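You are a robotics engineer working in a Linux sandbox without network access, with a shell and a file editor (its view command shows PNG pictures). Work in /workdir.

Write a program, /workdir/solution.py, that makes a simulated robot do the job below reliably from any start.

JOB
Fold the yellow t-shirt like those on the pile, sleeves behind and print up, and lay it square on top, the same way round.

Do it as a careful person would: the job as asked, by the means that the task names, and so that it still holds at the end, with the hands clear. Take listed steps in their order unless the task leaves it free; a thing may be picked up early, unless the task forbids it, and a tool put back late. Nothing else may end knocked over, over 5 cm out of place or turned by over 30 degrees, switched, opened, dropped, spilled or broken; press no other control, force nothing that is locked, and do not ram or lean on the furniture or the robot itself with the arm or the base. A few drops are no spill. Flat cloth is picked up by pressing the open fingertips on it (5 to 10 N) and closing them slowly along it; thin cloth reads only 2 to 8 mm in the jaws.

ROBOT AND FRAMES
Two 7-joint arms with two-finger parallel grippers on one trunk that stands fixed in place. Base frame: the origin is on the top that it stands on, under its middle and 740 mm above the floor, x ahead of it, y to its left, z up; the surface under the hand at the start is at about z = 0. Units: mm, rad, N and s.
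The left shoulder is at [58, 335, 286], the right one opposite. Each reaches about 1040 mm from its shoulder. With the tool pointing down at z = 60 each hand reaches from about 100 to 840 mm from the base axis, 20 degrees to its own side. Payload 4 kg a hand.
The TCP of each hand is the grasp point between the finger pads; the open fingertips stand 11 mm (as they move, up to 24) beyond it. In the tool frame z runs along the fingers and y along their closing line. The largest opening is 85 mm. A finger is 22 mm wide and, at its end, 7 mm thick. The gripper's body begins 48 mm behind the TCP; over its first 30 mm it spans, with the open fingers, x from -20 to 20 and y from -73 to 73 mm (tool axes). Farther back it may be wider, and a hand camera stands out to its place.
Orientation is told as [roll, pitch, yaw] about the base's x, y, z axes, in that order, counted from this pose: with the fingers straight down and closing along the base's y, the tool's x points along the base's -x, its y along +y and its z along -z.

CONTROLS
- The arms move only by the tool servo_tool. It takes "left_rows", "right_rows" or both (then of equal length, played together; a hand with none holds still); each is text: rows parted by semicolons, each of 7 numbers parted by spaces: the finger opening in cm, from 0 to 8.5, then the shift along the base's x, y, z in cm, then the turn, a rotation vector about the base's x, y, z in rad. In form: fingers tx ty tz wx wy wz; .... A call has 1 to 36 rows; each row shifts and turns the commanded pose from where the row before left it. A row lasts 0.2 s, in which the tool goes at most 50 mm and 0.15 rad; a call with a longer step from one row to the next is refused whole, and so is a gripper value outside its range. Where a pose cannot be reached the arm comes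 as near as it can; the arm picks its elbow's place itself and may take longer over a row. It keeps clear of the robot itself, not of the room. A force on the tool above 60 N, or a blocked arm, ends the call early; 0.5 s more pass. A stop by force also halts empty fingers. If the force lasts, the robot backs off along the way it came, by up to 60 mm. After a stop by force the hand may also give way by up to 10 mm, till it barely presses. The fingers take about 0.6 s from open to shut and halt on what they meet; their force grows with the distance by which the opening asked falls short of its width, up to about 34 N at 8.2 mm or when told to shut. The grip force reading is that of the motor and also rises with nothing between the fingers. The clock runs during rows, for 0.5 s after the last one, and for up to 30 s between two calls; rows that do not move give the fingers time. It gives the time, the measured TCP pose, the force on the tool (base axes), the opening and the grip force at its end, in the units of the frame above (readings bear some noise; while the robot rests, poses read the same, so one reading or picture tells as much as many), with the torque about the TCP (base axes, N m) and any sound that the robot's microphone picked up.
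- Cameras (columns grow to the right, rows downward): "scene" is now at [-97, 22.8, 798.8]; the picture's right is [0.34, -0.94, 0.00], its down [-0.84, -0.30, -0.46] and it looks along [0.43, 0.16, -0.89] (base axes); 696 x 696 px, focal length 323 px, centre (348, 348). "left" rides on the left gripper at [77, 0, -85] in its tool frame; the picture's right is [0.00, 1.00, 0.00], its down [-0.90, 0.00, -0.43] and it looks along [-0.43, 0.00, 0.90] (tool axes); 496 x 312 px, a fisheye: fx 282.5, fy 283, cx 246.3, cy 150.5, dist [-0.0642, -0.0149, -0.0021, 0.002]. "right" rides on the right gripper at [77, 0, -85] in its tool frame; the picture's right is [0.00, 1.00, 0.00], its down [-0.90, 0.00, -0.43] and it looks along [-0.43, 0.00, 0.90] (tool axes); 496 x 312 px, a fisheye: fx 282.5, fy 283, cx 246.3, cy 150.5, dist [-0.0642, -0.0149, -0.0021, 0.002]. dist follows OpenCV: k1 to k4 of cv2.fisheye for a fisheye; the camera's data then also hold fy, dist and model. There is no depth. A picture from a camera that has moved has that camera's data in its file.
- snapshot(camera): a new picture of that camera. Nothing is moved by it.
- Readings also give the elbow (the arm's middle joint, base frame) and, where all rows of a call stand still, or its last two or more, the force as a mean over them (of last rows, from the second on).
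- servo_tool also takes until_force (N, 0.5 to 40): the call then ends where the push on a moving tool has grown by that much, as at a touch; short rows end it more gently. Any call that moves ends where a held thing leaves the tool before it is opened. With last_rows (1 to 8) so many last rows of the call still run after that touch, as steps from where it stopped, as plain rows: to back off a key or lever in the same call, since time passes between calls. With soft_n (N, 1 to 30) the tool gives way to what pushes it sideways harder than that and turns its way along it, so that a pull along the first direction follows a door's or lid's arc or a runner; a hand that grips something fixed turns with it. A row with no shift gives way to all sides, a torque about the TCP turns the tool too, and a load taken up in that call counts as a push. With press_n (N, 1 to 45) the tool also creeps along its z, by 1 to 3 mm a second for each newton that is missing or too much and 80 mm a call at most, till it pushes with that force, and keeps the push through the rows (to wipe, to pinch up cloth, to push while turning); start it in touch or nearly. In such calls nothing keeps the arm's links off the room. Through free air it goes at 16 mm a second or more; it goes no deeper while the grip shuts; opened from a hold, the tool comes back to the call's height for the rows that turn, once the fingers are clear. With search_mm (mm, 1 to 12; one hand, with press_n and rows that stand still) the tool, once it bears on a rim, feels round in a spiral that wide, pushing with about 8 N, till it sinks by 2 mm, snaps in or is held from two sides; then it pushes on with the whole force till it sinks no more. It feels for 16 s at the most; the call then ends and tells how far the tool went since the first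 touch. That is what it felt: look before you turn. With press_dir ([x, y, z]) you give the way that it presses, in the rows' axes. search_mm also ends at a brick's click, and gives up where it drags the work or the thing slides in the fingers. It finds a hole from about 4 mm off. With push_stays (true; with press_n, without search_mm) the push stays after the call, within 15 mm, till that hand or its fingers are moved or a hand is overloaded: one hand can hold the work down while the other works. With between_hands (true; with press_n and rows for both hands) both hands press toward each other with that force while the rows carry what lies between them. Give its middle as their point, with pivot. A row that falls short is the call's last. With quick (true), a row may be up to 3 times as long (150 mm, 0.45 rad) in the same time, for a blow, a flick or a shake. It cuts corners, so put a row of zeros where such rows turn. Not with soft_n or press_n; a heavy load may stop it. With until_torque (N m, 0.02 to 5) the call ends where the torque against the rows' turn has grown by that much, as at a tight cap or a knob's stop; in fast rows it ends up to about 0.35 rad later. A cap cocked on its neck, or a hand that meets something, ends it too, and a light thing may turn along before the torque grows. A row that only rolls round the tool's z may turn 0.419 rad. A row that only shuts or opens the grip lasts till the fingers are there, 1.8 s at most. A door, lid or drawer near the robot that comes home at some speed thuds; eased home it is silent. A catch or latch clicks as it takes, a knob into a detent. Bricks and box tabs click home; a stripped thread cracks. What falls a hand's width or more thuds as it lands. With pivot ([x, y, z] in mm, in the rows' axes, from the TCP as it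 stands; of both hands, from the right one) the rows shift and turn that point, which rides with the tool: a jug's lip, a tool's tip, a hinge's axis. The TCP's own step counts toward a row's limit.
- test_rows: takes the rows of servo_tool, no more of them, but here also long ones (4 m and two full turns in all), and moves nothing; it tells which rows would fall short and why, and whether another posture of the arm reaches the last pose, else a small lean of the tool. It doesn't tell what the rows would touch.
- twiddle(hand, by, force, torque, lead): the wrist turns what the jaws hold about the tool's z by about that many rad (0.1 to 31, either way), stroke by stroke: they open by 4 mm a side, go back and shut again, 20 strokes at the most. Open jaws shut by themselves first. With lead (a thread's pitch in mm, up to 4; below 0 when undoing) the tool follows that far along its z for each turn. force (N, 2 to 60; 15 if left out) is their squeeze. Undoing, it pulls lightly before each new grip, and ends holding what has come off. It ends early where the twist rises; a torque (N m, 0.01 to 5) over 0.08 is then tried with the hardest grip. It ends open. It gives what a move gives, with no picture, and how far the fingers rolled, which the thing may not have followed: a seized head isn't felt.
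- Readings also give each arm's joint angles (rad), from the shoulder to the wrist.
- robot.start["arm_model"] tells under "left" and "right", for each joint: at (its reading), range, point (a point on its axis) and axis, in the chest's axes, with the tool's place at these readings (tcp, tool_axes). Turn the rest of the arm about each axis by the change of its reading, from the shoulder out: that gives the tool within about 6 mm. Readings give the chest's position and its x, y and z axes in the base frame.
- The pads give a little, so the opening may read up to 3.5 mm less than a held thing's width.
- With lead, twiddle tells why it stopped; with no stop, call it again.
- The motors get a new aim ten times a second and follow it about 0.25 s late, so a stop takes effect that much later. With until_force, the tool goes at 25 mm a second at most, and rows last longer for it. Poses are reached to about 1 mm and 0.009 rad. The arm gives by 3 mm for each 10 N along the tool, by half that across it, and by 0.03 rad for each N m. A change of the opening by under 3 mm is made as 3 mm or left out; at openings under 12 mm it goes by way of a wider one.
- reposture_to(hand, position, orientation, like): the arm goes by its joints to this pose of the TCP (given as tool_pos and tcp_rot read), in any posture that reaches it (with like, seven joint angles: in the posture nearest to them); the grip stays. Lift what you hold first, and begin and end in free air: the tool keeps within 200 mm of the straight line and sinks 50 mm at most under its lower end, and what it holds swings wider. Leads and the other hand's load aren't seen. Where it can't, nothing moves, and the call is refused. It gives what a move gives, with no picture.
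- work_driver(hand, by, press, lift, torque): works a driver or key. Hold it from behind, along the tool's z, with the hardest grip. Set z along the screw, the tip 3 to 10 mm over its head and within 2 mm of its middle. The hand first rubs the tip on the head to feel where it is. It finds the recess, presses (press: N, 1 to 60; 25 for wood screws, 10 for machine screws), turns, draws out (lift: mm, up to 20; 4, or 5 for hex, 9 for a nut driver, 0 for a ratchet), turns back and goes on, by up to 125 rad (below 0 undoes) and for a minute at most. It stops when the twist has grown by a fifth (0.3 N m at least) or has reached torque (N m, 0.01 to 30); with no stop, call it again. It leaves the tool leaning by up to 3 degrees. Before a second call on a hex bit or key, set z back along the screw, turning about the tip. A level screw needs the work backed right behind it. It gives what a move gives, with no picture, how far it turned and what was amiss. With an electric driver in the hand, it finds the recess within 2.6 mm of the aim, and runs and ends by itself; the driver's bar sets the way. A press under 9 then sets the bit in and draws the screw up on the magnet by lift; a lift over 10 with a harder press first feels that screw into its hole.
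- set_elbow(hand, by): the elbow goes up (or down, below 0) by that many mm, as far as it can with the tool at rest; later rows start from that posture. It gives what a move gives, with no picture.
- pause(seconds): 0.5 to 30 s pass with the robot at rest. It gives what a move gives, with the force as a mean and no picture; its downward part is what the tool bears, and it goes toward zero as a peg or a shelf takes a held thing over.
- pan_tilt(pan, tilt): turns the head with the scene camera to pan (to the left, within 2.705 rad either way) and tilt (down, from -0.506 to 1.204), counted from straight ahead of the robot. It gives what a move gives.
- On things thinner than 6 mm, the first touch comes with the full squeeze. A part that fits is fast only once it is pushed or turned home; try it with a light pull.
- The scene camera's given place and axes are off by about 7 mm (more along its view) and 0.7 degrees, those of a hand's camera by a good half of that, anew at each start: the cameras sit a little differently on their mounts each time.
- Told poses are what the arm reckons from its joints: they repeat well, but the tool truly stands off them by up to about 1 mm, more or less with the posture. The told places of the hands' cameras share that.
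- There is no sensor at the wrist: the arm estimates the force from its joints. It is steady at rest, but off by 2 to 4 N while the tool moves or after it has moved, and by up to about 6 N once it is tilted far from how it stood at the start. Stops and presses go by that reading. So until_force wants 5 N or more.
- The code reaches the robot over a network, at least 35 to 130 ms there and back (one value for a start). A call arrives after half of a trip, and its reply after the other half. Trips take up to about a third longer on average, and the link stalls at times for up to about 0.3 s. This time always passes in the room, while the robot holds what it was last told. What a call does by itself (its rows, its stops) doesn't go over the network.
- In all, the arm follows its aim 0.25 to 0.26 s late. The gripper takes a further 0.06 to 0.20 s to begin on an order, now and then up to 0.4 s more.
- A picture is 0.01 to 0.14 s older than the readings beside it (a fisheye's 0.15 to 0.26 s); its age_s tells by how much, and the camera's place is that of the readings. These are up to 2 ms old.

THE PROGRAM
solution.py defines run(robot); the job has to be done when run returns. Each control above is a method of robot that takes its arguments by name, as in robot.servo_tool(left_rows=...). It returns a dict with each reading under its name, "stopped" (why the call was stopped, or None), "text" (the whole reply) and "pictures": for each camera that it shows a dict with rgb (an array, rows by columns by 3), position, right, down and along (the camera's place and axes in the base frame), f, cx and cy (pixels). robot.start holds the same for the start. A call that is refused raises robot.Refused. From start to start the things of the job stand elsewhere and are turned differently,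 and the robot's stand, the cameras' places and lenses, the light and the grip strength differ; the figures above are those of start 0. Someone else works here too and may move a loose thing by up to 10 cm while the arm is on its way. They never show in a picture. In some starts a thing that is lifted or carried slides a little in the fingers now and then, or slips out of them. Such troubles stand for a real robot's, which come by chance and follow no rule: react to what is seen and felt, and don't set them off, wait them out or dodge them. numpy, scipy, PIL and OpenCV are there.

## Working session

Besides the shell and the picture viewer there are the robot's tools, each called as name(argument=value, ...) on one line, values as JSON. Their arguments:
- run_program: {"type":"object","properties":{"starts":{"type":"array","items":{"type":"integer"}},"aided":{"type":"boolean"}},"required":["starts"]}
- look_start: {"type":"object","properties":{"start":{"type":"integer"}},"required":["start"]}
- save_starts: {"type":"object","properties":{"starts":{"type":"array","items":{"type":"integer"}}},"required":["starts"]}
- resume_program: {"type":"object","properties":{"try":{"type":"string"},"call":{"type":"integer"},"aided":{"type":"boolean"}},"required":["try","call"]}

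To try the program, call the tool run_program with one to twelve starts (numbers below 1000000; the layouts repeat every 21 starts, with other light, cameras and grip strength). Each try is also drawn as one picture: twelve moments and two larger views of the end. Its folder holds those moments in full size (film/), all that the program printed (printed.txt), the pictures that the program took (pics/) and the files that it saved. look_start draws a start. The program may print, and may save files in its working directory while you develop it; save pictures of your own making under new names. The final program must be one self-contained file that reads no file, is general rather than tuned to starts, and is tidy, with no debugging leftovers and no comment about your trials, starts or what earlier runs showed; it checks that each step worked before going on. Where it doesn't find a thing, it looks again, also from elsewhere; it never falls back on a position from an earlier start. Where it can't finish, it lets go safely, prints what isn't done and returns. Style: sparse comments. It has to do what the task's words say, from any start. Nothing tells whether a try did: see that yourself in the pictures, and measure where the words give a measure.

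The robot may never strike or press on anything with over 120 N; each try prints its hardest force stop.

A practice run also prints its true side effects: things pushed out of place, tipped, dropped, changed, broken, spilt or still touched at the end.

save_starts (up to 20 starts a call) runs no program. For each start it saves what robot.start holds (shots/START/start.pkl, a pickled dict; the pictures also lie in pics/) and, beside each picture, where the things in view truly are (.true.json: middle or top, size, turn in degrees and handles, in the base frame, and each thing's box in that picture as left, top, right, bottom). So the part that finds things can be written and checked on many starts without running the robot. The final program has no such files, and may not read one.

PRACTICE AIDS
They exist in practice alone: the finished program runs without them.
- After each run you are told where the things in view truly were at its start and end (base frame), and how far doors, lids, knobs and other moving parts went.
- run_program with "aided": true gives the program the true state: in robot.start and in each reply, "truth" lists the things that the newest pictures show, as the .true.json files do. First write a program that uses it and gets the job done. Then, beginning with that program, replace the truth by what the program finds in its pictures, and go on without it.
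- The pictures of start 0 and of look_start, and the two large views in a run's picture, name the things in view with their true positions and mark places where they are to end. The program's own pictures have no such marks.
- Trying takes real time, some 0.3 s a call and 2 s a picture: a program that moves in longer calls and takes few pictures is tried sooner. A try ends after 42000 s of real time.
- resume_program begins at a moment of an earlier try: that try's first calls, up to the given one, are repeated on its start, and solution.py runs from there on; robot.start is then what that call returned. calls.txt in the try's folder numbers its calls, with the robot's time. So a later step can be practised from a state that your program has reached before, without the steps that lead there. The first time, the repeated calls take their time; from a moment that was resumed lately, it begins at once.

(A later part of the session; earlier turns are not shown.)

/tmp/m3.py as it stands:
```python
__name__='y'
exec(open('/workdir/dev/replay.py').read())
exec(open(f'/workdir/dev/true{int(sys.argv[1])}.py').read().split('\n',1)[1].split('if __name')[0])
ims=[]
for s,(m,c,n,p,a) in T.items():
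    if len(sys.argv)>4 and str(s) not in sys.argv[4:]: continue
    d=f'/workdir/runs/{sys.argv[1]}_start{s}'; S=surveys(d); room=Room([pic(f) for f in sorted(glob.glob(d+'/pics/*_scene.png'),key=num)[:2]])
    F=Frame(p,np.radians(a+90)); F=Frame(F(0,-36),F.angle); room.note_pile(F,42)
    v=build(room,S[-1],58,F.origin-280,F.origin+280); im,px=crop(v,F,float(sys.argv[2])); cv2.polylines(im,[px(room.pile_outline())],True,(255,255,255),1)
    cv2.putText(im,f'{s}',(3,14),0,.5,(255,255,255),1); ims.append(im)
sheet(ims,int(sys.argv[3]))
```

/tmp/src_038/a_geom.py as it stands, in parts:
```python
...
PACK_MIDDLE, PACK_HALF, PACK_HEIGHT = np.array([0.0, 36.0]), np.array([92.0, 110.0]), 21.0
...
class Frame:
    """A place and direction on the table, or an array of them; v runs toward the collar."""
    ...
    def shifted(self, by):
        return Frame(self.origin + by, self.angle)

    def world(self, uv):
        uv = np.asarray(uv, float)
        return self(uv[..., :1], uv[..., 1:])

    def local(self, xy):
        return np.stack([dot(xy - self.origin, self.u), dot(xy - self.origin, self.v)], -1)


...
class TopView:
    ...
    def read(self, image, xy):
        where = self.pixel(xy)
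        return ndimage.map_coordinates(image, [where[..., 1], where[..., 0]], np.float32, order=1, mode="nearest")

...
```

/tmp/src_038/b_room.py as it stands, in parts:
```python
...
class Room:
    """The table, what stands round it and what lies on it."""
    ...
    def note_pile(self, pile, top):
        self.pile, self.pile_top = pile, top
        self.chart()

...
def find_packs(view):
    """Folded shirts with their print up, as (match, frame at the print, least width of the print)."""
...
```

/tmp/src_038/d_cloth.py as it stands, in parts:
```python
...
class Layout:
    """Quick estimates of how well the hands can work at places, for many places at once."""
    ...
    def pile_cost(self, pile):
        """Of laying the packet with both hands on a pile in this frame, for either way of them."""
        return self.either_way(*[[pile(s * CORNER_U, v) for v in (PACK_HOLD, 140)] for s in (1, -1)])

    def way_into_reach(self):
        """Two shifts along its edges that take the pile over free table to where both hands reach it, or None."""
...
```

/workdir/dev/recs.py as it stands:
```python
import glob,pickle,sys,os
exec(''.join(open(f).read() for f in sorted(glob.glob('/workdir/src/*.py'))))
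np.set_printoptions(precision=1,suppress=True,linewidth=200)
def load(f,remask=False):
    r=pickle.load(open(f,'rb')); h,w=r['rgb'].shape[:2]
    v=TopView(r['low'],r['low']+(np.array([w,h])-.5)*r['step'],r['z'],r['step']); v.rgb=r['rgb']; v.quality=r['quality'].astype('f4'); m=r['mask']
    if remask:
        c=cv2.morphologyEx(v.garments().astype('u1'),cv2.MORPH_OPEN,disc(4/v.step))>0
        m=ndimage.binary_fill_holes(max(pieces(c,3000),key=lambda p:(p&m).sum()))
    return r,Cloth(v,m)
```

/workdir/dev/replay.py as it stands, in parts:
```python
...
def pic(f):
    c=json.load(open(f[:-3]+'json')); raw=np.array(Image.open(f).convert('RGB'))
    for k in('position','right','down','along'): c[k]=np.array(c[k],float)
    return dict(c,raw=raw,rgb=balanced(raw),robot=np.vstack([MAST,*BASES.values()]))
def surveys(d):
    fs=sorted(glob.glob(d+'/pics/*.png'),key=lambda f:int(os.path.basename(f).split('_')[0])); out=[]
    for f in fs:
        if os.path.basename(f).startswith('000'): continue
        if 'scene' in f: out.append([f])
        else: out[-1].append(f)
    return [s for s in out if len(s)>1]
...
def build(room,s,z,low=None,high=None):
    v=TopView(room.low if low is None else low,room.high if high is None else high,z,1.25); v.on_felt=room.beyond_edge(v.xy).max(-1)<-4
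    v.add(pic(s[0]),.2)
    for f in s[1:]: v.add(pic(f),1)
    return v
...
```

run_program(starts=[1049,1050,1051,1052,1053,1054,1055,1056,1057,1058,1062,1066])

```text
start 1049: the program ran to its end; ended at 442 s after 208 calls; force stops 0; side effects: none; picture: runs/038_start1049/film.png
truly, at the start (base frame, mm): yellow souvenir t-shirt middle [218.0, 147.0, 26.0], its own corners (two of the hem, then the upper outer ends) [[235.0, 138.0, 1.0], [208.0, 200.0, 1.0], [191.0, 238.0, 5.0], [275.0, 66.0, 1.0]], the middle of its top edge [232.0, 261.0, 1.0], 24% lying open; folded yellow t-shirt middle [248.0, -177.0, 31.0], turned -90.0 degrees; folded yellow t-shirt middle [247.0, -187.0, 10.0], turned -93.0 degrees; cord bracelet bundle middle [570.0, -210.0, 17.0], turned -84.0 degrees
truly, at the end (base frame, mm): yellow souvenir t-shirt middle [245.0, -183.0, 53.0], its own corners (two of the hem, then the upper outer ends) [[334.0, -161.0, 47.0], [333.0, -211.0, 46.0], [285.0, -223.0, 52.0], [280.0, -116.0, 58.0]], the middle of its top edge [361.0, -197.0, 43.0], 26% lying open; cord bracelet bundle middle [570.0, -370.0, 17.0], turned -98.0 degrees; cord bracelet bundle middle [570.0, -210.0, 17.0], turned -84.0 degrees; folded yellow t-shirt middle [248.0, -177.0, 31.0], turned -90.0 degrees; folded yellow t-shirt middle [247.0, -187.0, 10.0], turned -93.0 degrees

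start 1050: the program ran to its end; ended at 726 s after 291 calls; force stops 0; side effects: none; picture: runs/038_start1050/film.png
truly, at the start (base frame, mm): yellow souvenir t-shirt middle [248.0, 100.0, 26.0], its own corners (two of the hem, then the upper outer ends) [[232.0, 111.0, 1.0], [252.0, 47.0, 1.0], [264.0, 7.0, 5.0], [201.0, 187.0, 1.0]], the middle of its top edge [221.0, -12.0, 1.0], 24% lying open; folded yellow t-shirt middle [257.0, 441.0, 31.0], turned 99.0 degrees; folded yellow t-shirt middle [255.0, 444.0, 10.0], turned 96.0 degrees
truly, at the end (base frame, mm): yellow souvenir t-shirt middle [260.0, 449.0, 54.0], its own corners (two of the hem, then the upper outer ends) [[171.0, 408.0, 46.0], [165.0, 493.0, 48.0], [202.0, 484.0, 60.0], [211.0, 433.0, 48.0]], the middle of its top edge [159.0, 430.0, 43.0], 26% lying open; folded yellow t-shirt middle [257.0, 441.0, 31.0], turned 99.0 degrees; folded yellow t-shirt middle [255.0, 444.0, 10.0], turned 96.0 degrees

start 1051: the program ran to its end; ended at 565 s after 253 calls; force stops 0; side effects: none; picture: runs/038_start1051/film.png
truly, at the start (base frame, mm): yellow souvenir t-shirt middle [273.0, 201.0, 26.0], its own corners (two of the hem, then the upper outer ends) [[288.0, 189.0, 1.0], [271.0, 254.0, 1.0], [259.0, 294.0, 5.0], [317.0, 112.0, 1.0]], the middle of its top edge [303.0, 312.0, 1.0], 23% lying open; folded yellow t-shirt middle [255.0, -113.0, 31.0], turned -118.0 degrees; folded yellow t-shirt middle [248.0, -115.0, 10.0], turned -121.0 degrees; cord bracelet bundle middle [570.0, -110.0, 17.0], turned -84.0 degrees
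truly, at the end (base frame, mm): yellow souvenir t-shirt middle [246.0, -113.0, 54.0], its own corners (two of the hem, then the upper outer ends) [[348.0, -93.0, 45.0], [303.0, -163.0, 52.0], [296.0, -158.0, 60.0], [295.0, -90.0, 55.0]], the middle of its top edge [349.0, -162.0, 43.0], 27% lying open; cord bracelet bundle middle [570.0, -270.0, 17.0], turned -98.0 degrees; cord bracelet bundle middle [570.0, -110.0, 17.0], turned -84.0 degrees; folded yellow t-shirt middle [255.0, -113.0, 31.0], turned -118.0 degrees; folded yellow t-shirt middle [248.0, -115.0, 10.0], turned -121.0 degrees

start 1052: the program ran to its end; ended at 1776 s after 866 calls; force stops 0; side effects: none; picture: runs/038_start1052/film.png
truly, at the start (base frame, mm): yellow souvenir t-shirt middle [298.0, 232.0, 26.0], its own corners (two of the hem, then the upper outer ends) [[315.0, 224.0, 1.0], [288.0, 285.0, 1.0], [270.0, 323.0, 5.0], [356.0, 152.0, 1.0]], the middle of its top edge [311.0, 346.0, 1.0], 24% lying open; folded yellow t-shirt middle [245.0, -82.0, 31.0], turned -70.0 degrees; folded yellow t-shirt middle [247.0, -88.0, 10.0], turned -73.0 degrees; cord bracelet bundle middle [570.0, -110.0, 17.0], turned -84.0 degrees
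truly, at the end (base frame, mm): yellow souvenir t-shirt middle [222.0, -84.0, 56.0], its own corners (two of the hem, then the upper outer ends) [[284.0, -45.0, 46.0], [289.0, -67.0, 49.0], [249.0, -51.0, 55.0], [267.0, -50.0, 50.0]], the middle of its top edge [343.0, -54.0, 43.0], 27% lying open; cord bracelet bundle middle [570.0, -270.0, 17.0], turned -98.0 degrees; cord bracelet bundle middle [570.0, -110.0, 17.0], turned -84.0 degrees; folded yellow t-shirt middle [245.0, -82.0, 31.0], turned -70.0 degrees; folded yellow t-shirt middle [247.0, -88.0, 10.0], turned -73.0 degrees
Trying again: a hand fell short
Trying again: stopped in row 11 (left hand): the arm was blocked (arm near the robot's body); the commanded pose is now the measured one
Trying again: stopped in row 1 (left hand): the arm was blocked (arm near the robot's body); the commanded pose is now the measured one
Trying again: stopped in row 3 (left hand): the held thing left the tool; the commanded pose is now the measured one

start 1053: the program ran to its end; ended at 3908 s after 1829 calls; force stops 0; side effects: none; picture: runs/038_start1053/film.png
truly, at the start (base frame, mm): yellow souvenir t-shirt middle [179.0, -190.0, 26.0], its own corners (two of the hem, then the upper outer ends) [[195.0, -181.0, 1.0], [129.0, -171.0, 1.0], [88.0, -165.0, 5.0], [278.0, -186.0, 1.0]], the middle of its top edge [90.0, -118.0, 1.0], 24% lying open; folded yellow t-shirt middle [412.0, -424.0, 31.0], turned -18.0 degrees; folded yellow t-shirt middle [422.0, -430.0, 10.0], turned -21.0 degrees; cord bracelet bundle middle [693.0, -169.0, 17.0], turned -39.0 degrees
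truly, at the end (base frame, mm): yellow souvenir t-shirt middle [436.0, -457.0, 55.0], its own corners (two of the hem, then the upper outer ends) [[406.0, -372.0, 47.0], [547.0, -425.0, 30.0], [482.0, -410.0, 48.0], [397.0, -395.0, 56.0]], the middle of its top edge [445.0, -335.0, 36.0], 33% lying open; folded yellow t-shirt middle [433.0, -456.0, 31.0], turned -14.0 degrees; folded yellow t-shirt middle [427.0, -440.0, 10.0], turned -22.0 degrees
Trying again: stopped in row 4 (right hand): the held thing left the tool; the commanded pose is now the measured one
Trying again: the pinch came up empty
Trying again: the pinch came up empty
The shirt does not lie square on the pile; folding it anew.
The shirt does not lie square on the pile; folding it anew.
Trying again: the pinch came up empty
The shirt does not lie square on the pile; folding it anew.
The shirt does not lie square on the pile; folding it anew.
The shirt does not lie square on the pile; folding it anew.
The shirt does not lie square on the pile; folding it anew.
The shirt does not lie square on the pile; folding it anew.
The shirt is not neatly folded on the pile: it lies there, but not square

start 1054: the program ran to its end; ended at 578 s after 265 calls; force stops 0; side effects: none; picture: runs/038_start1054/film.png
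truly, at the start (base frame, mm): yellow souvenir t-shirt middle [229.0, 63.0, 26.0], its own corners (two of the hem, then the upper outer ends) [[248.0, 59.0, 1.0], [206.0, 111.0, 1.0], [180.0, 144.0, 5.0], [305.0, -1.0, 1.0]], the middle of its top edge [213.0, 177.0, 1.0], 24% lying open; folded yellow t-shirt middle [258.0, -252.0, 31.0], turned -88.0 degrees; cord bracelet bundle middle [570.0, -310.0, 17.0], turned -84.0 degrees; folded yellow t-shirt middle [257.0, -260.0, 10.0], turned -91.0 degrees
truly, at the end (base frame, mm): yellow souvenir t-shirt middle [259.0, -248.0, 56.0], its own corners (two of the hem, then the upper outer ends) [[339.0, -199.0, 47.0], [338.0, -279.0, 49.0], [320.0, -242.0, 69.0], [323.0, -227.0, 57.0]], the middle of its top edge [370.0, -247.0, 43.0], 27% lying open; cord bracelet bundle middle [570.0, -470.0, 17.0], turned -98.0 degrees; cord bracelet bundle middle [570.0, -310.0, 17.0], turned -84.0 degrees; folded yellow t-shirt middle [258.0, -252.0, 31.0], turned -88.0 degrees; folded yellow t-shirt middle [257.0, -260.0, 10.0], turned -91.0 degrees

start 1055: the program ran to its end; ended at 4275 s after 1660 calls; force stops 0; side effects: none; picture: runs/038_start1055/film.png
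truly, at the start (base frame, mm): yellow souvenir t-shirt middle [183.0, -29.0, 26.0], its own corners (two of the hem, then the upper outer ends) [[166.0, -19.0, 1.0], [190.0, -82.0, 1.0], [206.0, -121.0, 5.0], [129.0, 54.0, 1.0]], the middle of its top edge [164.0, -142.0, 1.0], 24% lying open; folded yellow t-shirt middle [302.0, 247.0, 31.0], turned 99.0 degrees; folded yellow t-shirt middle [300.0, 249.0, 10.0], turned 97.0 degrees
truly, at the end (base frame, mm): yellow souvenir t-shirt middle [321.0, 247.0, 55.0], its own corners (two of the hem, then the upper outer ends) [[245.0, 212.0, 49.0], [231.0, 304.0, 47.0], [291.0, 278.0, 52.0], [267.0, 231.0, 54.0]], the middle of its top edge [204.0, 230.0, 44.0], 28% lying open; folded yellow t-shirt middle [302.0, 248.0, 31.0], turned 100.0 degrees; folded yellow t-shirt middle [300.0, 249.0, 10.0], turned 97.0 degrees
Trying again: a hand fell short
Trying again: a hand fell short
Trying again: a hand fell short
Trying again: a hand fell short
Trying again: a hand fell short
The shirt does not lie square on the pile; folding it anew.
The shirt does not lie square on the pile; folding it anew.
The shirt does not lie square on the pile; folding it anew.
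Trying again: a hand fell short
Trying again: a hand fell short
Trying again: a hand fell short

start 1056: the program ran to its end; ended at 708 s after 282 calls; force stops 0; side effects: none; picture: runs/038_start1056/film.png
truly, at the start (base frame, mm): yellow souvenir t-shirt middle [186.0, -58.0, 26.0], its own corners (two of the hem, then the upper outer ends) [[169.0, -50.0, 1.0], [201.0, -109.0, 1.0], [221.0, -146.0, 5.0], [123.0, 18.0, 1.0]], the middle of its top edge [182.0, -173.0, 1.0], 24% lying open; folded yellow t-shirt middle [277.0, 283.0, 31.0], turned 111.0 degrees; folded yellow t-shirt middle [275.0, 290.0, 10.0], turned 109.0 degrees
truly, at the end (base frame, mm): yellow souvenir t-shirt middle [280.0, 291.0, 53.0], its own corners (two of the hem, then the upper outer ends) [[221.0, 205.0, 46.0], [169.0, 318.0, 46.0], [258.0, 290.0, 46.0], [270.0, 247.0, 50.0]], the middle of its top edge [170.0, 251.0, 43.0], 30% lying open; folded yellow t-shirt middle [278.0, 283.0, 31.0], turned 111.0 degrees; folded yellow t-shirt middle [275.0, 290.0, 10.0], turned 109.0 degrees

start 1057: the program ran to its end; ended at 2479 s after 1172 calls; force stops 0; side effects: none; picture: runs/038_start1057/film.png
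truly, at the start (base frame, mm): yellow souvenir t-shirt middle [268.0, 259.0, 26.0], its own corners (two of the hem, then the upper outer ends) [[284.0, 249.0, 1.0], [262.0, 312.0, 1.0], [248.0, 352.0, 5.0], [318.0, 174.0, 1.0]], the middle of its top edge [291.0, 371.0, 1.0], 24% lying open; folded yellow t-shirt middle [249.0, -75.0, 31.0], turned -108.0 degrees; folded yellow t-shirt middle [245.0, -81.0, 10.0], turned -110.0 degrees; cord bracelet bundle middle [570.0, -110.0, 17.0], turned -84.0 degrees; cord bracelet bundle middle [570.0, -270.0, 17.0], turned -98.0 degrees
truly, at the end (base frame, mm): yellow souvenir t-shirt middle [229.0, -66.0, 55.0], its own corners (two of the hem, then the upper outer ends) [[311.0, -47.0, 46.0], [293.0, -127.0, 49.0], [260.0, -85.0, 51.0], [285.0, -39.0, 58.0]], the middle of its top edge [343.0, -104.0, 43.0], 27% lying open; cord bracelet bundle middle [570.0, -270.0, 17.0], turned -98.0 degrees; cord bracelet bundle middle [570.0, -110.0, 17.0], turned -84.0 degrees; folded yellow t-shirt middle [249.0, -75.0, 31.0], turned -108.0 degrees; folded yellow t-shirt middle [245.0, -81.0, 10.0], turned -110.0 degrees
The shirt does not lie square on the pile; folding it anew.
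Trying again: stopped in row 12 (left hand): the held thing left the tool; the commanded pose is now the measured one
Trying again: the lower half did not fold straight
The shirt does not lie square on the pile; folding it anew.
Trying again: the pinch came up empty

start 1058: the program ran to its end; ended at 624 s after 317 calls; force stops 0; side effects: none; picture: runs/038_start1058/film.png
truly, at the start (base frame, mm): yellow souvenir t-shirt middle [226.0, -253.0, 26.0], its own corners (two of the hem, then the upper outer ends) [[242.0, -263.0, 1.0], [219.0, -200.0, 1.0], [204.0, -161.0, 5.0], [278.0, -337.0, 1.0]], the middle of its top edge [246.0, -140.0, 1.0], 24% lying open; cord bracelet bundle middle [520.0, -560.0, 17.0], turned -84.0 degrees; cord bracelet bundle middle [520.0, -720.0, 17.0], turned -98.0 degrees
truly, at the end (base frame, mm): yellow souvenir t-shirt middle [84.0, -543.0, 54.0], its own corners (two of the hem, then the upper outer ends) [[163.0, -528.0, 46.0], [139.0, -628.0, 50.0], [132.0, -564.0, 58.0], [127.0, -555.0, 68.0]], the middle of its top edge [190.0, -575.0, 43.0], 28% lying open; cord bracelet bundle middle [520.0, -560.0, 17.0], turned -84.0 degrees; cord bracelet bundle middle [520.0, -720.0, 17.0], turned -98.0 degrees; folded yellow t-shirt middle [89.0, -553.0, 31.0], turned -105.0 degrees; folded yellow t-shirt middle [87.0, -553.0, 10.0], turned -106.0 degrees

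start 1062: the program ran to its end; ended at 453 s after 207 calls; force stops 0; side effects: none; picture: runs/038_start1062/film.png
truly, at the start (base frame, mm): yellow souvenir t-shirt middle [139.0, 125.0, 26.0], its own corners (two of the hem, then the upper outer ends) [[121.0, 131.0, 1.0], [157.0, 74.0, 1.0], [180.0, 39.0, 5.0], [71.0, 196.0, 1.0]], the middle of its top edge [143.0, 10.0, 1.0], 24% lying open; folded yellow t-shirt middle [305.0, 405.0, 31.0], turned 89.0 degrees; folded yellow t-shirt middle [307.0, 415.0, 10.0], turned 86.0 degrees
truly, at the end (base frame, mm): yellow souvenir t-shirt middle [314.0, 398.0, 55.0], its own corners (two of the hem, then the upper outer ends) [[214.0, 355.0, 47.0], [231.0, 438.0, 51.0], [289.0, 422.0, 51.0], [291.0, 376.0, 47.0]], the middle of its top edge [200.0, 397.0, 43.0], 27% lying open; folded yellow t-shirt middle [305.0, 405.0, 31.0], turned 89.0 degrees; folded yellow t-shirt middle [307.0, 415.0, 10.0], turned 86.0 degrees

start 1066: the program ran to its end; ended at 539 s after 223 calls; force stops 0; side effects: none; picture: runs/038_start1066/film.png
truly, at the start (base frame, mm): yellow souvenir t-shirt middle [228.0, 211.0, 26.0], its own corners (two of the hem, then the upper outer ends) [[242.0, 198.0, 1.0], [233.0, 264.0, 1.0], [227.0, 306.0, 5.0], [260.0, 118.0, 1.0]], the middle of its top edge [273.0, 317.0, 1.0], 24% lying open; cord bracelet bundle middle [520.0, -160.0, 17.0], turned -84.0 degrees; folded yellow t-shirt middle [177.0, -148.0, 31.0], turned -88.0 degrees; folded yellow t-shirt middle [176.0, -156.0, 10.0], turned -91.0 degrees
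truly, at the end (base frame, mm): yellow souvenir t-shirt middle [180.0, -142.0, 54.0], its own corners (two of the hem, then the upper outer ends) [[265.0, -72.0, 44.0], [275.0, -161.0, 52.0], [213.0, -191.0, 51.0], [219.0, -101.0, 53.0]], the middle of its top edge [292.0, -138.0, 41.0], 27% lying open; cord bracelet bundle middle [520.0, -320.0, 17.0], turned -98.0 degrees; cord bracelet bundle middle [520.0, -160.0, 17.0], turned -84.0 degrees; folded yellow t-shirt middle [177.0, -148.0, 31.0], turned -88.0 degrees; folded yellow t-shirt middle [176.0, -156.0, 10.0], turned -91.0 degrees
```

```bash
cd /workdir && cat > dev/true38.py <<'E'
import sys; sys.path.insert(0,'/workdir'); from solution import *
T={
1049:([245,-183,53],[[334,-161,47],[333,-211,46],[285,-223,52],[280,-116,58]],[361,-197,43],[248,-177],-90),
1050:([260,449,54],[[171,408,46],[165,493,48],[202,484,60],[211,433,48]],[159,430,43],[257,441],99),
1051:([246,-113,54],[[348,-93,45],[303,-163,52],[296,-158,60],[295,-90,55]],[349,-162,43],[255,-113],-118),
1052:([222,-84,56],[[284,-45,46],[289,-67,49],[249,-51,55],[267,-50,50]],[343,-54,43],[245,-82],-70),
1053:([436,-457,55],[[406,-372,47],[547,-425,30],[482,-410,48],[397,-395,56]],[445,-335,36],[433,-456],-14),
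1054:([259,-248,56],[[339,-199,47],[338,-279,49],[320,-242,69],[323,-227,57]],[370,-247,43],[258,-252],-88),
1055:([321,247,55],[[245,212,49],[231,304,47],[291,278,52],[267,231,54]],[204,230,44],[302,248],100),
1056:([280,291,53],[[221,205,46],[169,318,46],[258,290,46],[270,247,50]],[170,251,43],[278,283],111),
1057:([229,-66,55],[[311,-47,46],[293,-127,49],[260,-85,51],[285,-39,58]],[343,-104,43],[249,-75],-108),
1058:([84,-543,54],[[163,-528,46],[139,-628,50],[132,-564,58],[127,-555,68]],[190,-575,43],[89,-553],-105),
1062:([314,398,55],[[214,355,47],[231,438,51],[289,422,51],[291,376,47]],[200,397,43],[305,405],89),
1066:([180,-142,54],[[265,-72,44],[275,-161,52],[213,-191,51],[219,-101,53]],[292,-138,41],[177,-148],-88)}
if __name__=='__main__':
  for k,(m,c,n,p,a) in T.items():
    F=Frame(p,np.radians(a+90)); L=lambda x:F.local(np.array(x,float)[...,:2]).round().astype(int).tolist()
    print(k,'mid',L(m),'corners',L(c),[x[2] for x in c],'neck',L(n),n[2])
E
python3 dev/true38.py; python3 /tmp/m3.py 038 1.5 4
```

```text
1049 mid [-6, -3] corners [[16, 86], [-34, 85], [-46, 37], [61, 32]] [47, 46, 52, 58] neck [-20, 113] 43
1050 mid [-7, -4] corners [[19, 90], [-66, 83], [-51, 48], [1, 47]] [46, 48, 60, 48] neck [-4, 99] 43
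1051 mid [-4, -8] corners [[61, 73], [-22, 66], [-20, 57], [39, 25]] [45, 52, 60, 55] neck [1, 106] 43
1052 mid [6, -22] corners [[21, 49], [-1, 46], [28, 14], [23, 32]] [46, 49, 55, 50] neck [-7, 102] 43
1053 mid [-3, 0] corners [[47, 75], [-103, 58], [-36, 56], [50, 50]] [47, 30, 48, 56] neck [18, 120] 36
1054 mid [4, 1] corners [[50, 83], [-30, 79], [8, 62], [23, 66]] [47, 49, 69, 57] neck [1, 112] 43
1055 mid [4, -19] corners [[26, 62], [-67, 60], [-31, 6], [11, 37]] [49, 47, 52, 54] neck [1, 100] 44
1056 mid [-7, -5] corners [[52, 81], [-72, 89], [-14, 16], [31, 20]] [46, 46, 46, 50] neck [-9, 112] 43
1057 mid [2, -22] corners [[46, 50], [-36, 58], [-6, 14], [45, 23]] [46, 49, 51, 58] neck [1, 98] 43
1058 mid [8, -7] corners [[43, 65], [-60, 68], [1, 44], [8, 37]] [46, 50, 58, 68] neck [5, 103] 43
1062 mid [7, -9] corners [[52, 90], [-32, 75], [-17, 16], [29, 13]] [47, 51, 51, 47] neck [10, 105] 43
1066 mid [6, 3] corners [[73, 91], [-16, 97], [-44, 34], [46, 44]] [44, 52, 51, 53] neck [6, 115] 41
```

View /workdir/v/a.png

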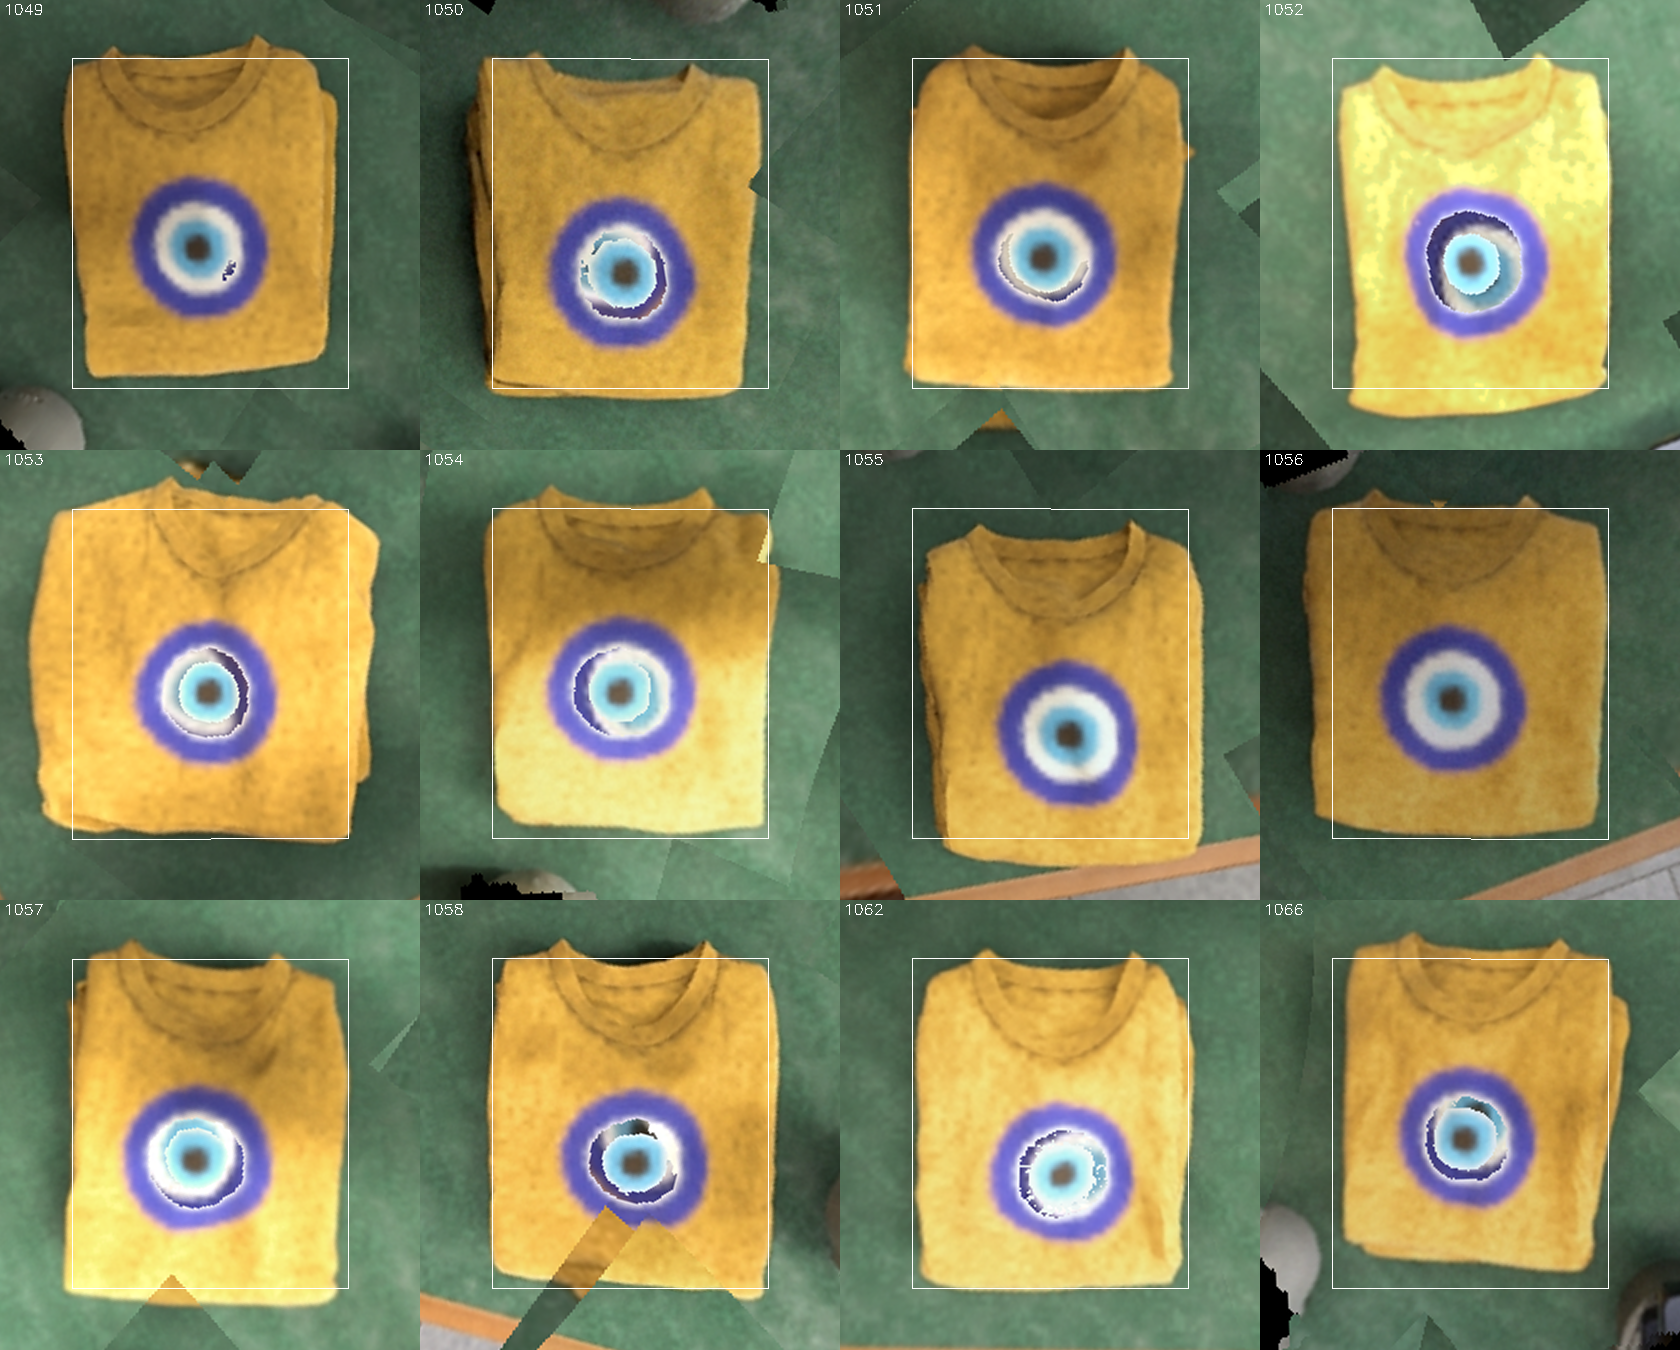

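```bash
cd /workdir && timeout 500 python3 dev/replay.py 1.3 4 '038_start1053'; grep -n -i "blocked\|left the tool\|thud" runs/038_start10*/calls.txt | cut -c1-260 | head -30; head -5 runs/038_start1052/calls.txt | cut -c1-200
```

```text
1053/436 poke 1.69 rim 0.56 pu -0.83 pv 0.15 nu -0.46 nv 0.30 ang 0.14 pw 0.43
1053/618 poke 3.50 rim 1.34 pu 2.31 pv 0.94 nu 2.55 nv 1.14 ang 0.89 pw 0.16
1 4.1 s servo_tool
2 6.6 s reposture_to
3 6.7 s snapshot
4 10.2 s servo_tool
5 10.3 s snapshot
```

View /workdir/v/a.png

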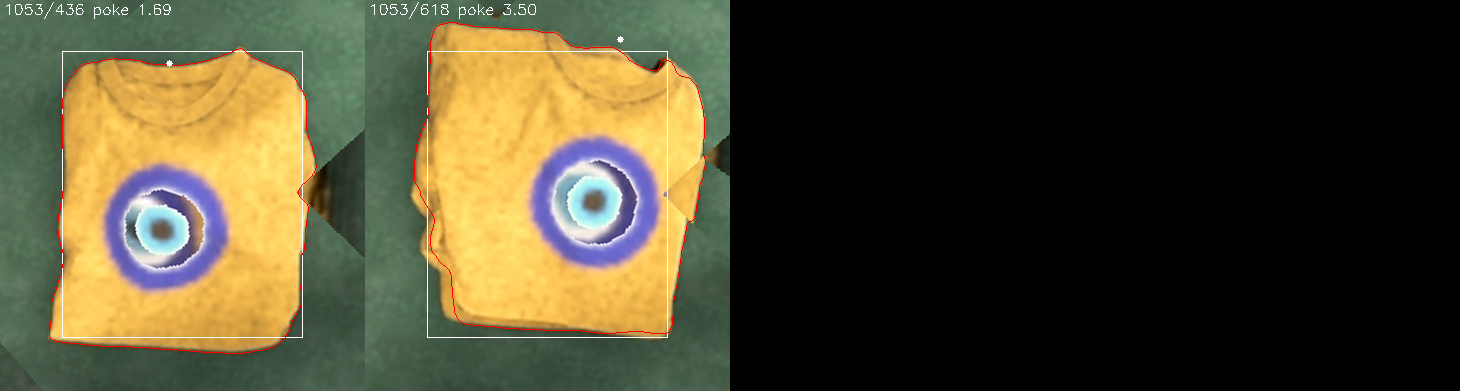

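View /workdir/runs/038_start1053/film.png

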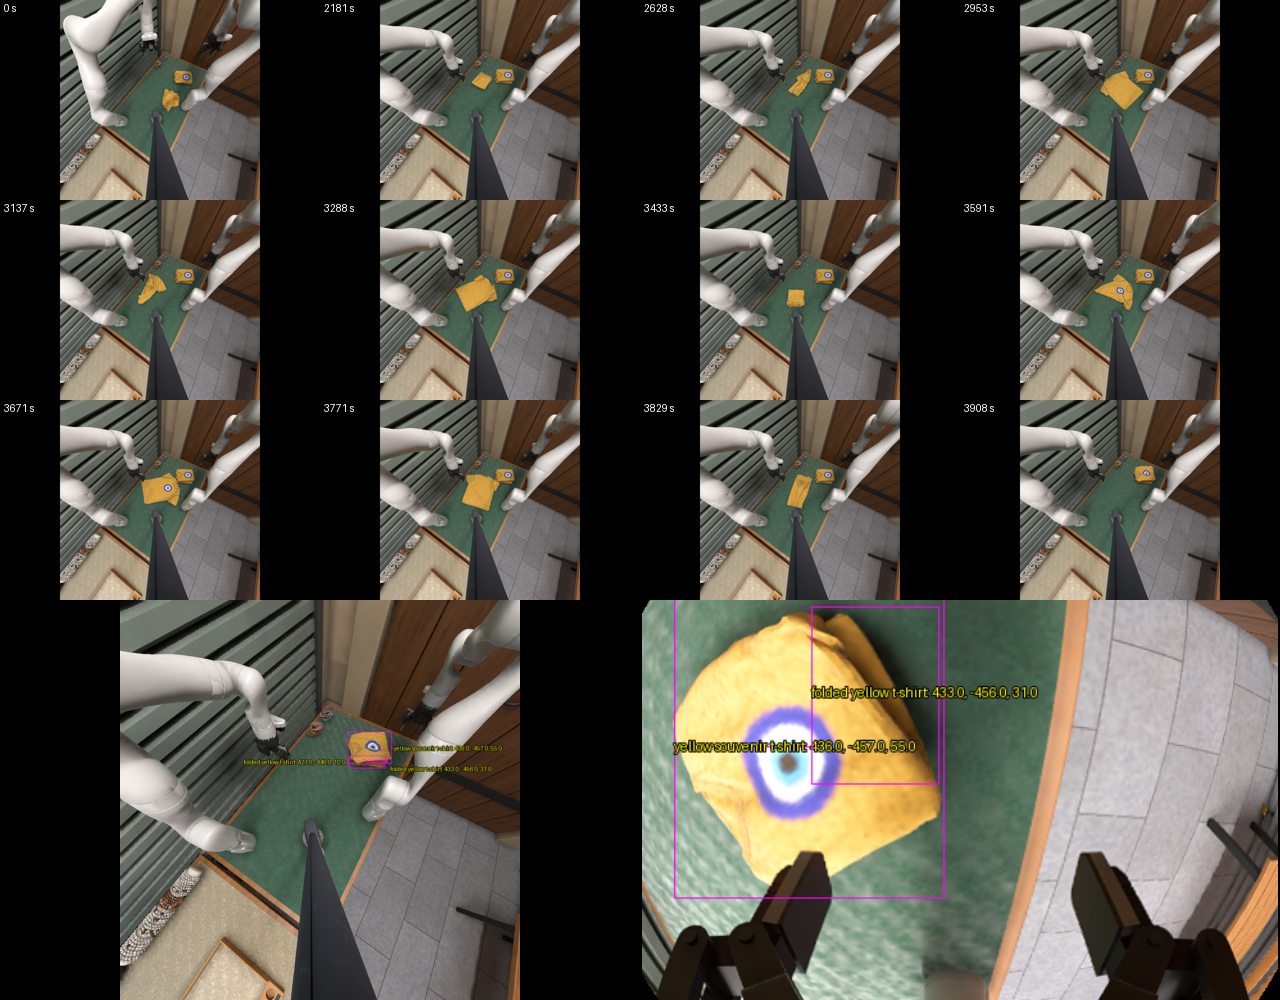

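```bash
cd /workdir && cat > /tmp/m7.py <<'E'
__name__='y'
exec(open('/workdir/dev/replay.py').read())
import time
for d in sorted(glob.glob('/workdir/runs/'+sys.argv[1])):
    S=surveys(d); room=Room([pic(f) for f in sorted(glob.glob(d+'/pics/*_scene.png'),key=num)[:2]])
    room.note_pile(find_packs(build(room,S[0],42))[0][1],42); L=Layout(room); s=int(d[-4:])
    c=L.pile_cost(room.pile); extra=''
    if c.min()>12:
        legs=L.way_into_reach(); extra=None if legs is None else (np.round(legs).tolist(), L.pile_cost(room.pile.shifted(sum(legs))).min().round(1))
    print(s,s%21,room.pile.world(PACK_MIDDLE).round(),c.round(1),'rejected lays',open(d+'/printed.txt').read().count('not lie square'),extra,flush=True)
E
(timeout 400 python3 /tmp/m7.py '037_start*' > /tmp/m7a.txt 2>&1 &) ; timeout 400 python3 /tmp/m7.py '038_start*' > /tmp/m7b.txt 2>&1; sleep 8; cat /tmp/m7a.txt /tmp/m7b.txt; for d in runs/028_start* runs/031_start*; do s=${d##*start}; echo -n "$((s%21)):$(grep -c 'not lie square' $d/printed.txt) "; done
```

```text
1037 8 [  68. -542.] [ 76.6 100.6] rejected lays 0 ([[144.0, -41.0], [41.0, 144.0]], np.float64(10.9))
1038 9 [ 253. -136.] [ 8.1 70.2] rejected lays 0 
1039 10 [ 258. -270.] [ 9.9 74.7] rejected lays 1 
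1040 11 [220. -86.] [11. 70.] rejected lays 0 
1041 12 [305. 403.] [77.7 15.5] rejected lays 1 ([[-2.0, -90.0], [-0.0, 0.0]], np.float64(11.1))
1042 13 [ 262. -126.] [ 7.5 70.1] rejected lays 0 
1043 14 [296. 372.] [62.5 20.5] rejected lays 0 ([[-25.0, -87.0], [-0.0, 0.0]], np.float64(15.8))
1044 15 [292. 512.] [85.2 29.2] rejected lays 0 ([[-9.0, -90.0], [-0.0, 0.0]], np.float64(22.1))
1045 16 [ 175. -142.] [15.8 70.9] rejected lays 2 ([[90.0, 3.0], [-0.0, 0.0]], np.float64(8.0))
1046 17 [287. 401.] [77.7  8.1] rejected lays 0 
1047 18 [298. 409.] [78.6 16.3] rejected lays 2 ([[-1.0, -90.0], [-0.0, 0.0]], np.float64(11.5))
1048 19 [ 244. -518.] [12.  84.6] rejected lays 0 
1049 20 [ 249. -179.] [ 9.  71.1] rejected lays 0 
1050 0 [260. 445.] [80.6 16.4] rejected lays 0 ([[17.0, -88.0], [-0.0, -0.0]], np.float64(9.6))
1051 1 [ 257. -114.] [ 7.5 57.5] rejected lays 0 
1052 2 [242. -76.] [10.9 54.2] rejected lays 0 
1053 3 [ 412. -422.] [52.1 24.4] rejected lays 7 ([[10.0, 28.0], [-85.0, 29.0]], np.float64(18.2))
1054 4 [ 259. -250.] [10.8 73.7] rejected lays 0 
1055 5 [311. 243.] [72.3  5.7] rejected lays 3 
1056 6 [275. 284.] [75.8  6.4] rejected lays 0 
1057 7 [253. -76.] [ 7.5 69.7] rejected lays 2 
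1058 8 [  75. -544.] [77.7 95.6] rejected lays 0 ([[174.0, -45.0], [23.0, 87.0]], np.float64(13.9))
1062 12 [306. 406.] [78.3 15.9] rejected lays 0 ([[-2.0, -90.0], [-0.0, 0.0]], np.float64(11.3))
1066 16 [ 171. -144.] [16.2 71. ] rejected lays 0 ([[90.0, 5.0], [-0.0, 0.0]], np.float64(8.3))
13:6 14:0 15:0 16:4 17:1 18:0 19:0 20:0 0:2 1:0 2:1 3:3 4:0 5:0 6:2 7:1 8:9 9:0 10:0 11:0 12:0 16:0 2:0 3:0 
```

```bash
cd /workdir && cmp solution.py runs/038_start1066/solution.py && echo same && awk 'length>120' solution.py | wc -l && grep -nE "\bopen\(|truth|pickle|imwrite|np\.load|^import|^from" solution.py; grep -n "#" solution.py | grep -v -- "-----"
```

```text
same
0
7:import collections
8:import contextlib
9:import copy
10:import itertools
12:import cv2
13:import numpy as np
14:from scipy import ndimage, optimize
15:from scipy.spatial.transform import Rotation
24:# The garment, as (u, v): across from its middle and up from its hem.
30:# A folded one, as (u, v) from the middle of its print.
334:        # Glare makes wood look like cloth and cloth look white; there the earlier picture stays.
430:        # A long side counts as walled unless grey floor shows beyond it; a near wall takes on the felt's green.
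559:# A path is an array of poses with two more columns: how firmly the jaws are to stay level, and the stage.
611:        # In a pinch both fingertips have to bear, so the tool leans only about the jaws' closing line.
824:        # The first pass yields only half of the way, so that both hands share the dodging.
1022:    # Cloth that comes to hang is let settle, and checked, before it is carried off and before it is laid.
1274:        # Hands that are close together have to turn their cameras away from each other.
1641:        # A tucked sleeve pays out on the way, and drawing it a little toward the hem brings the shoulder in.
1744:        # The whole shirt may have slid toward its hem.
1884:        # Should this attempt fail, the next is rather made at another spot, and aimed against the drift of this one.
```

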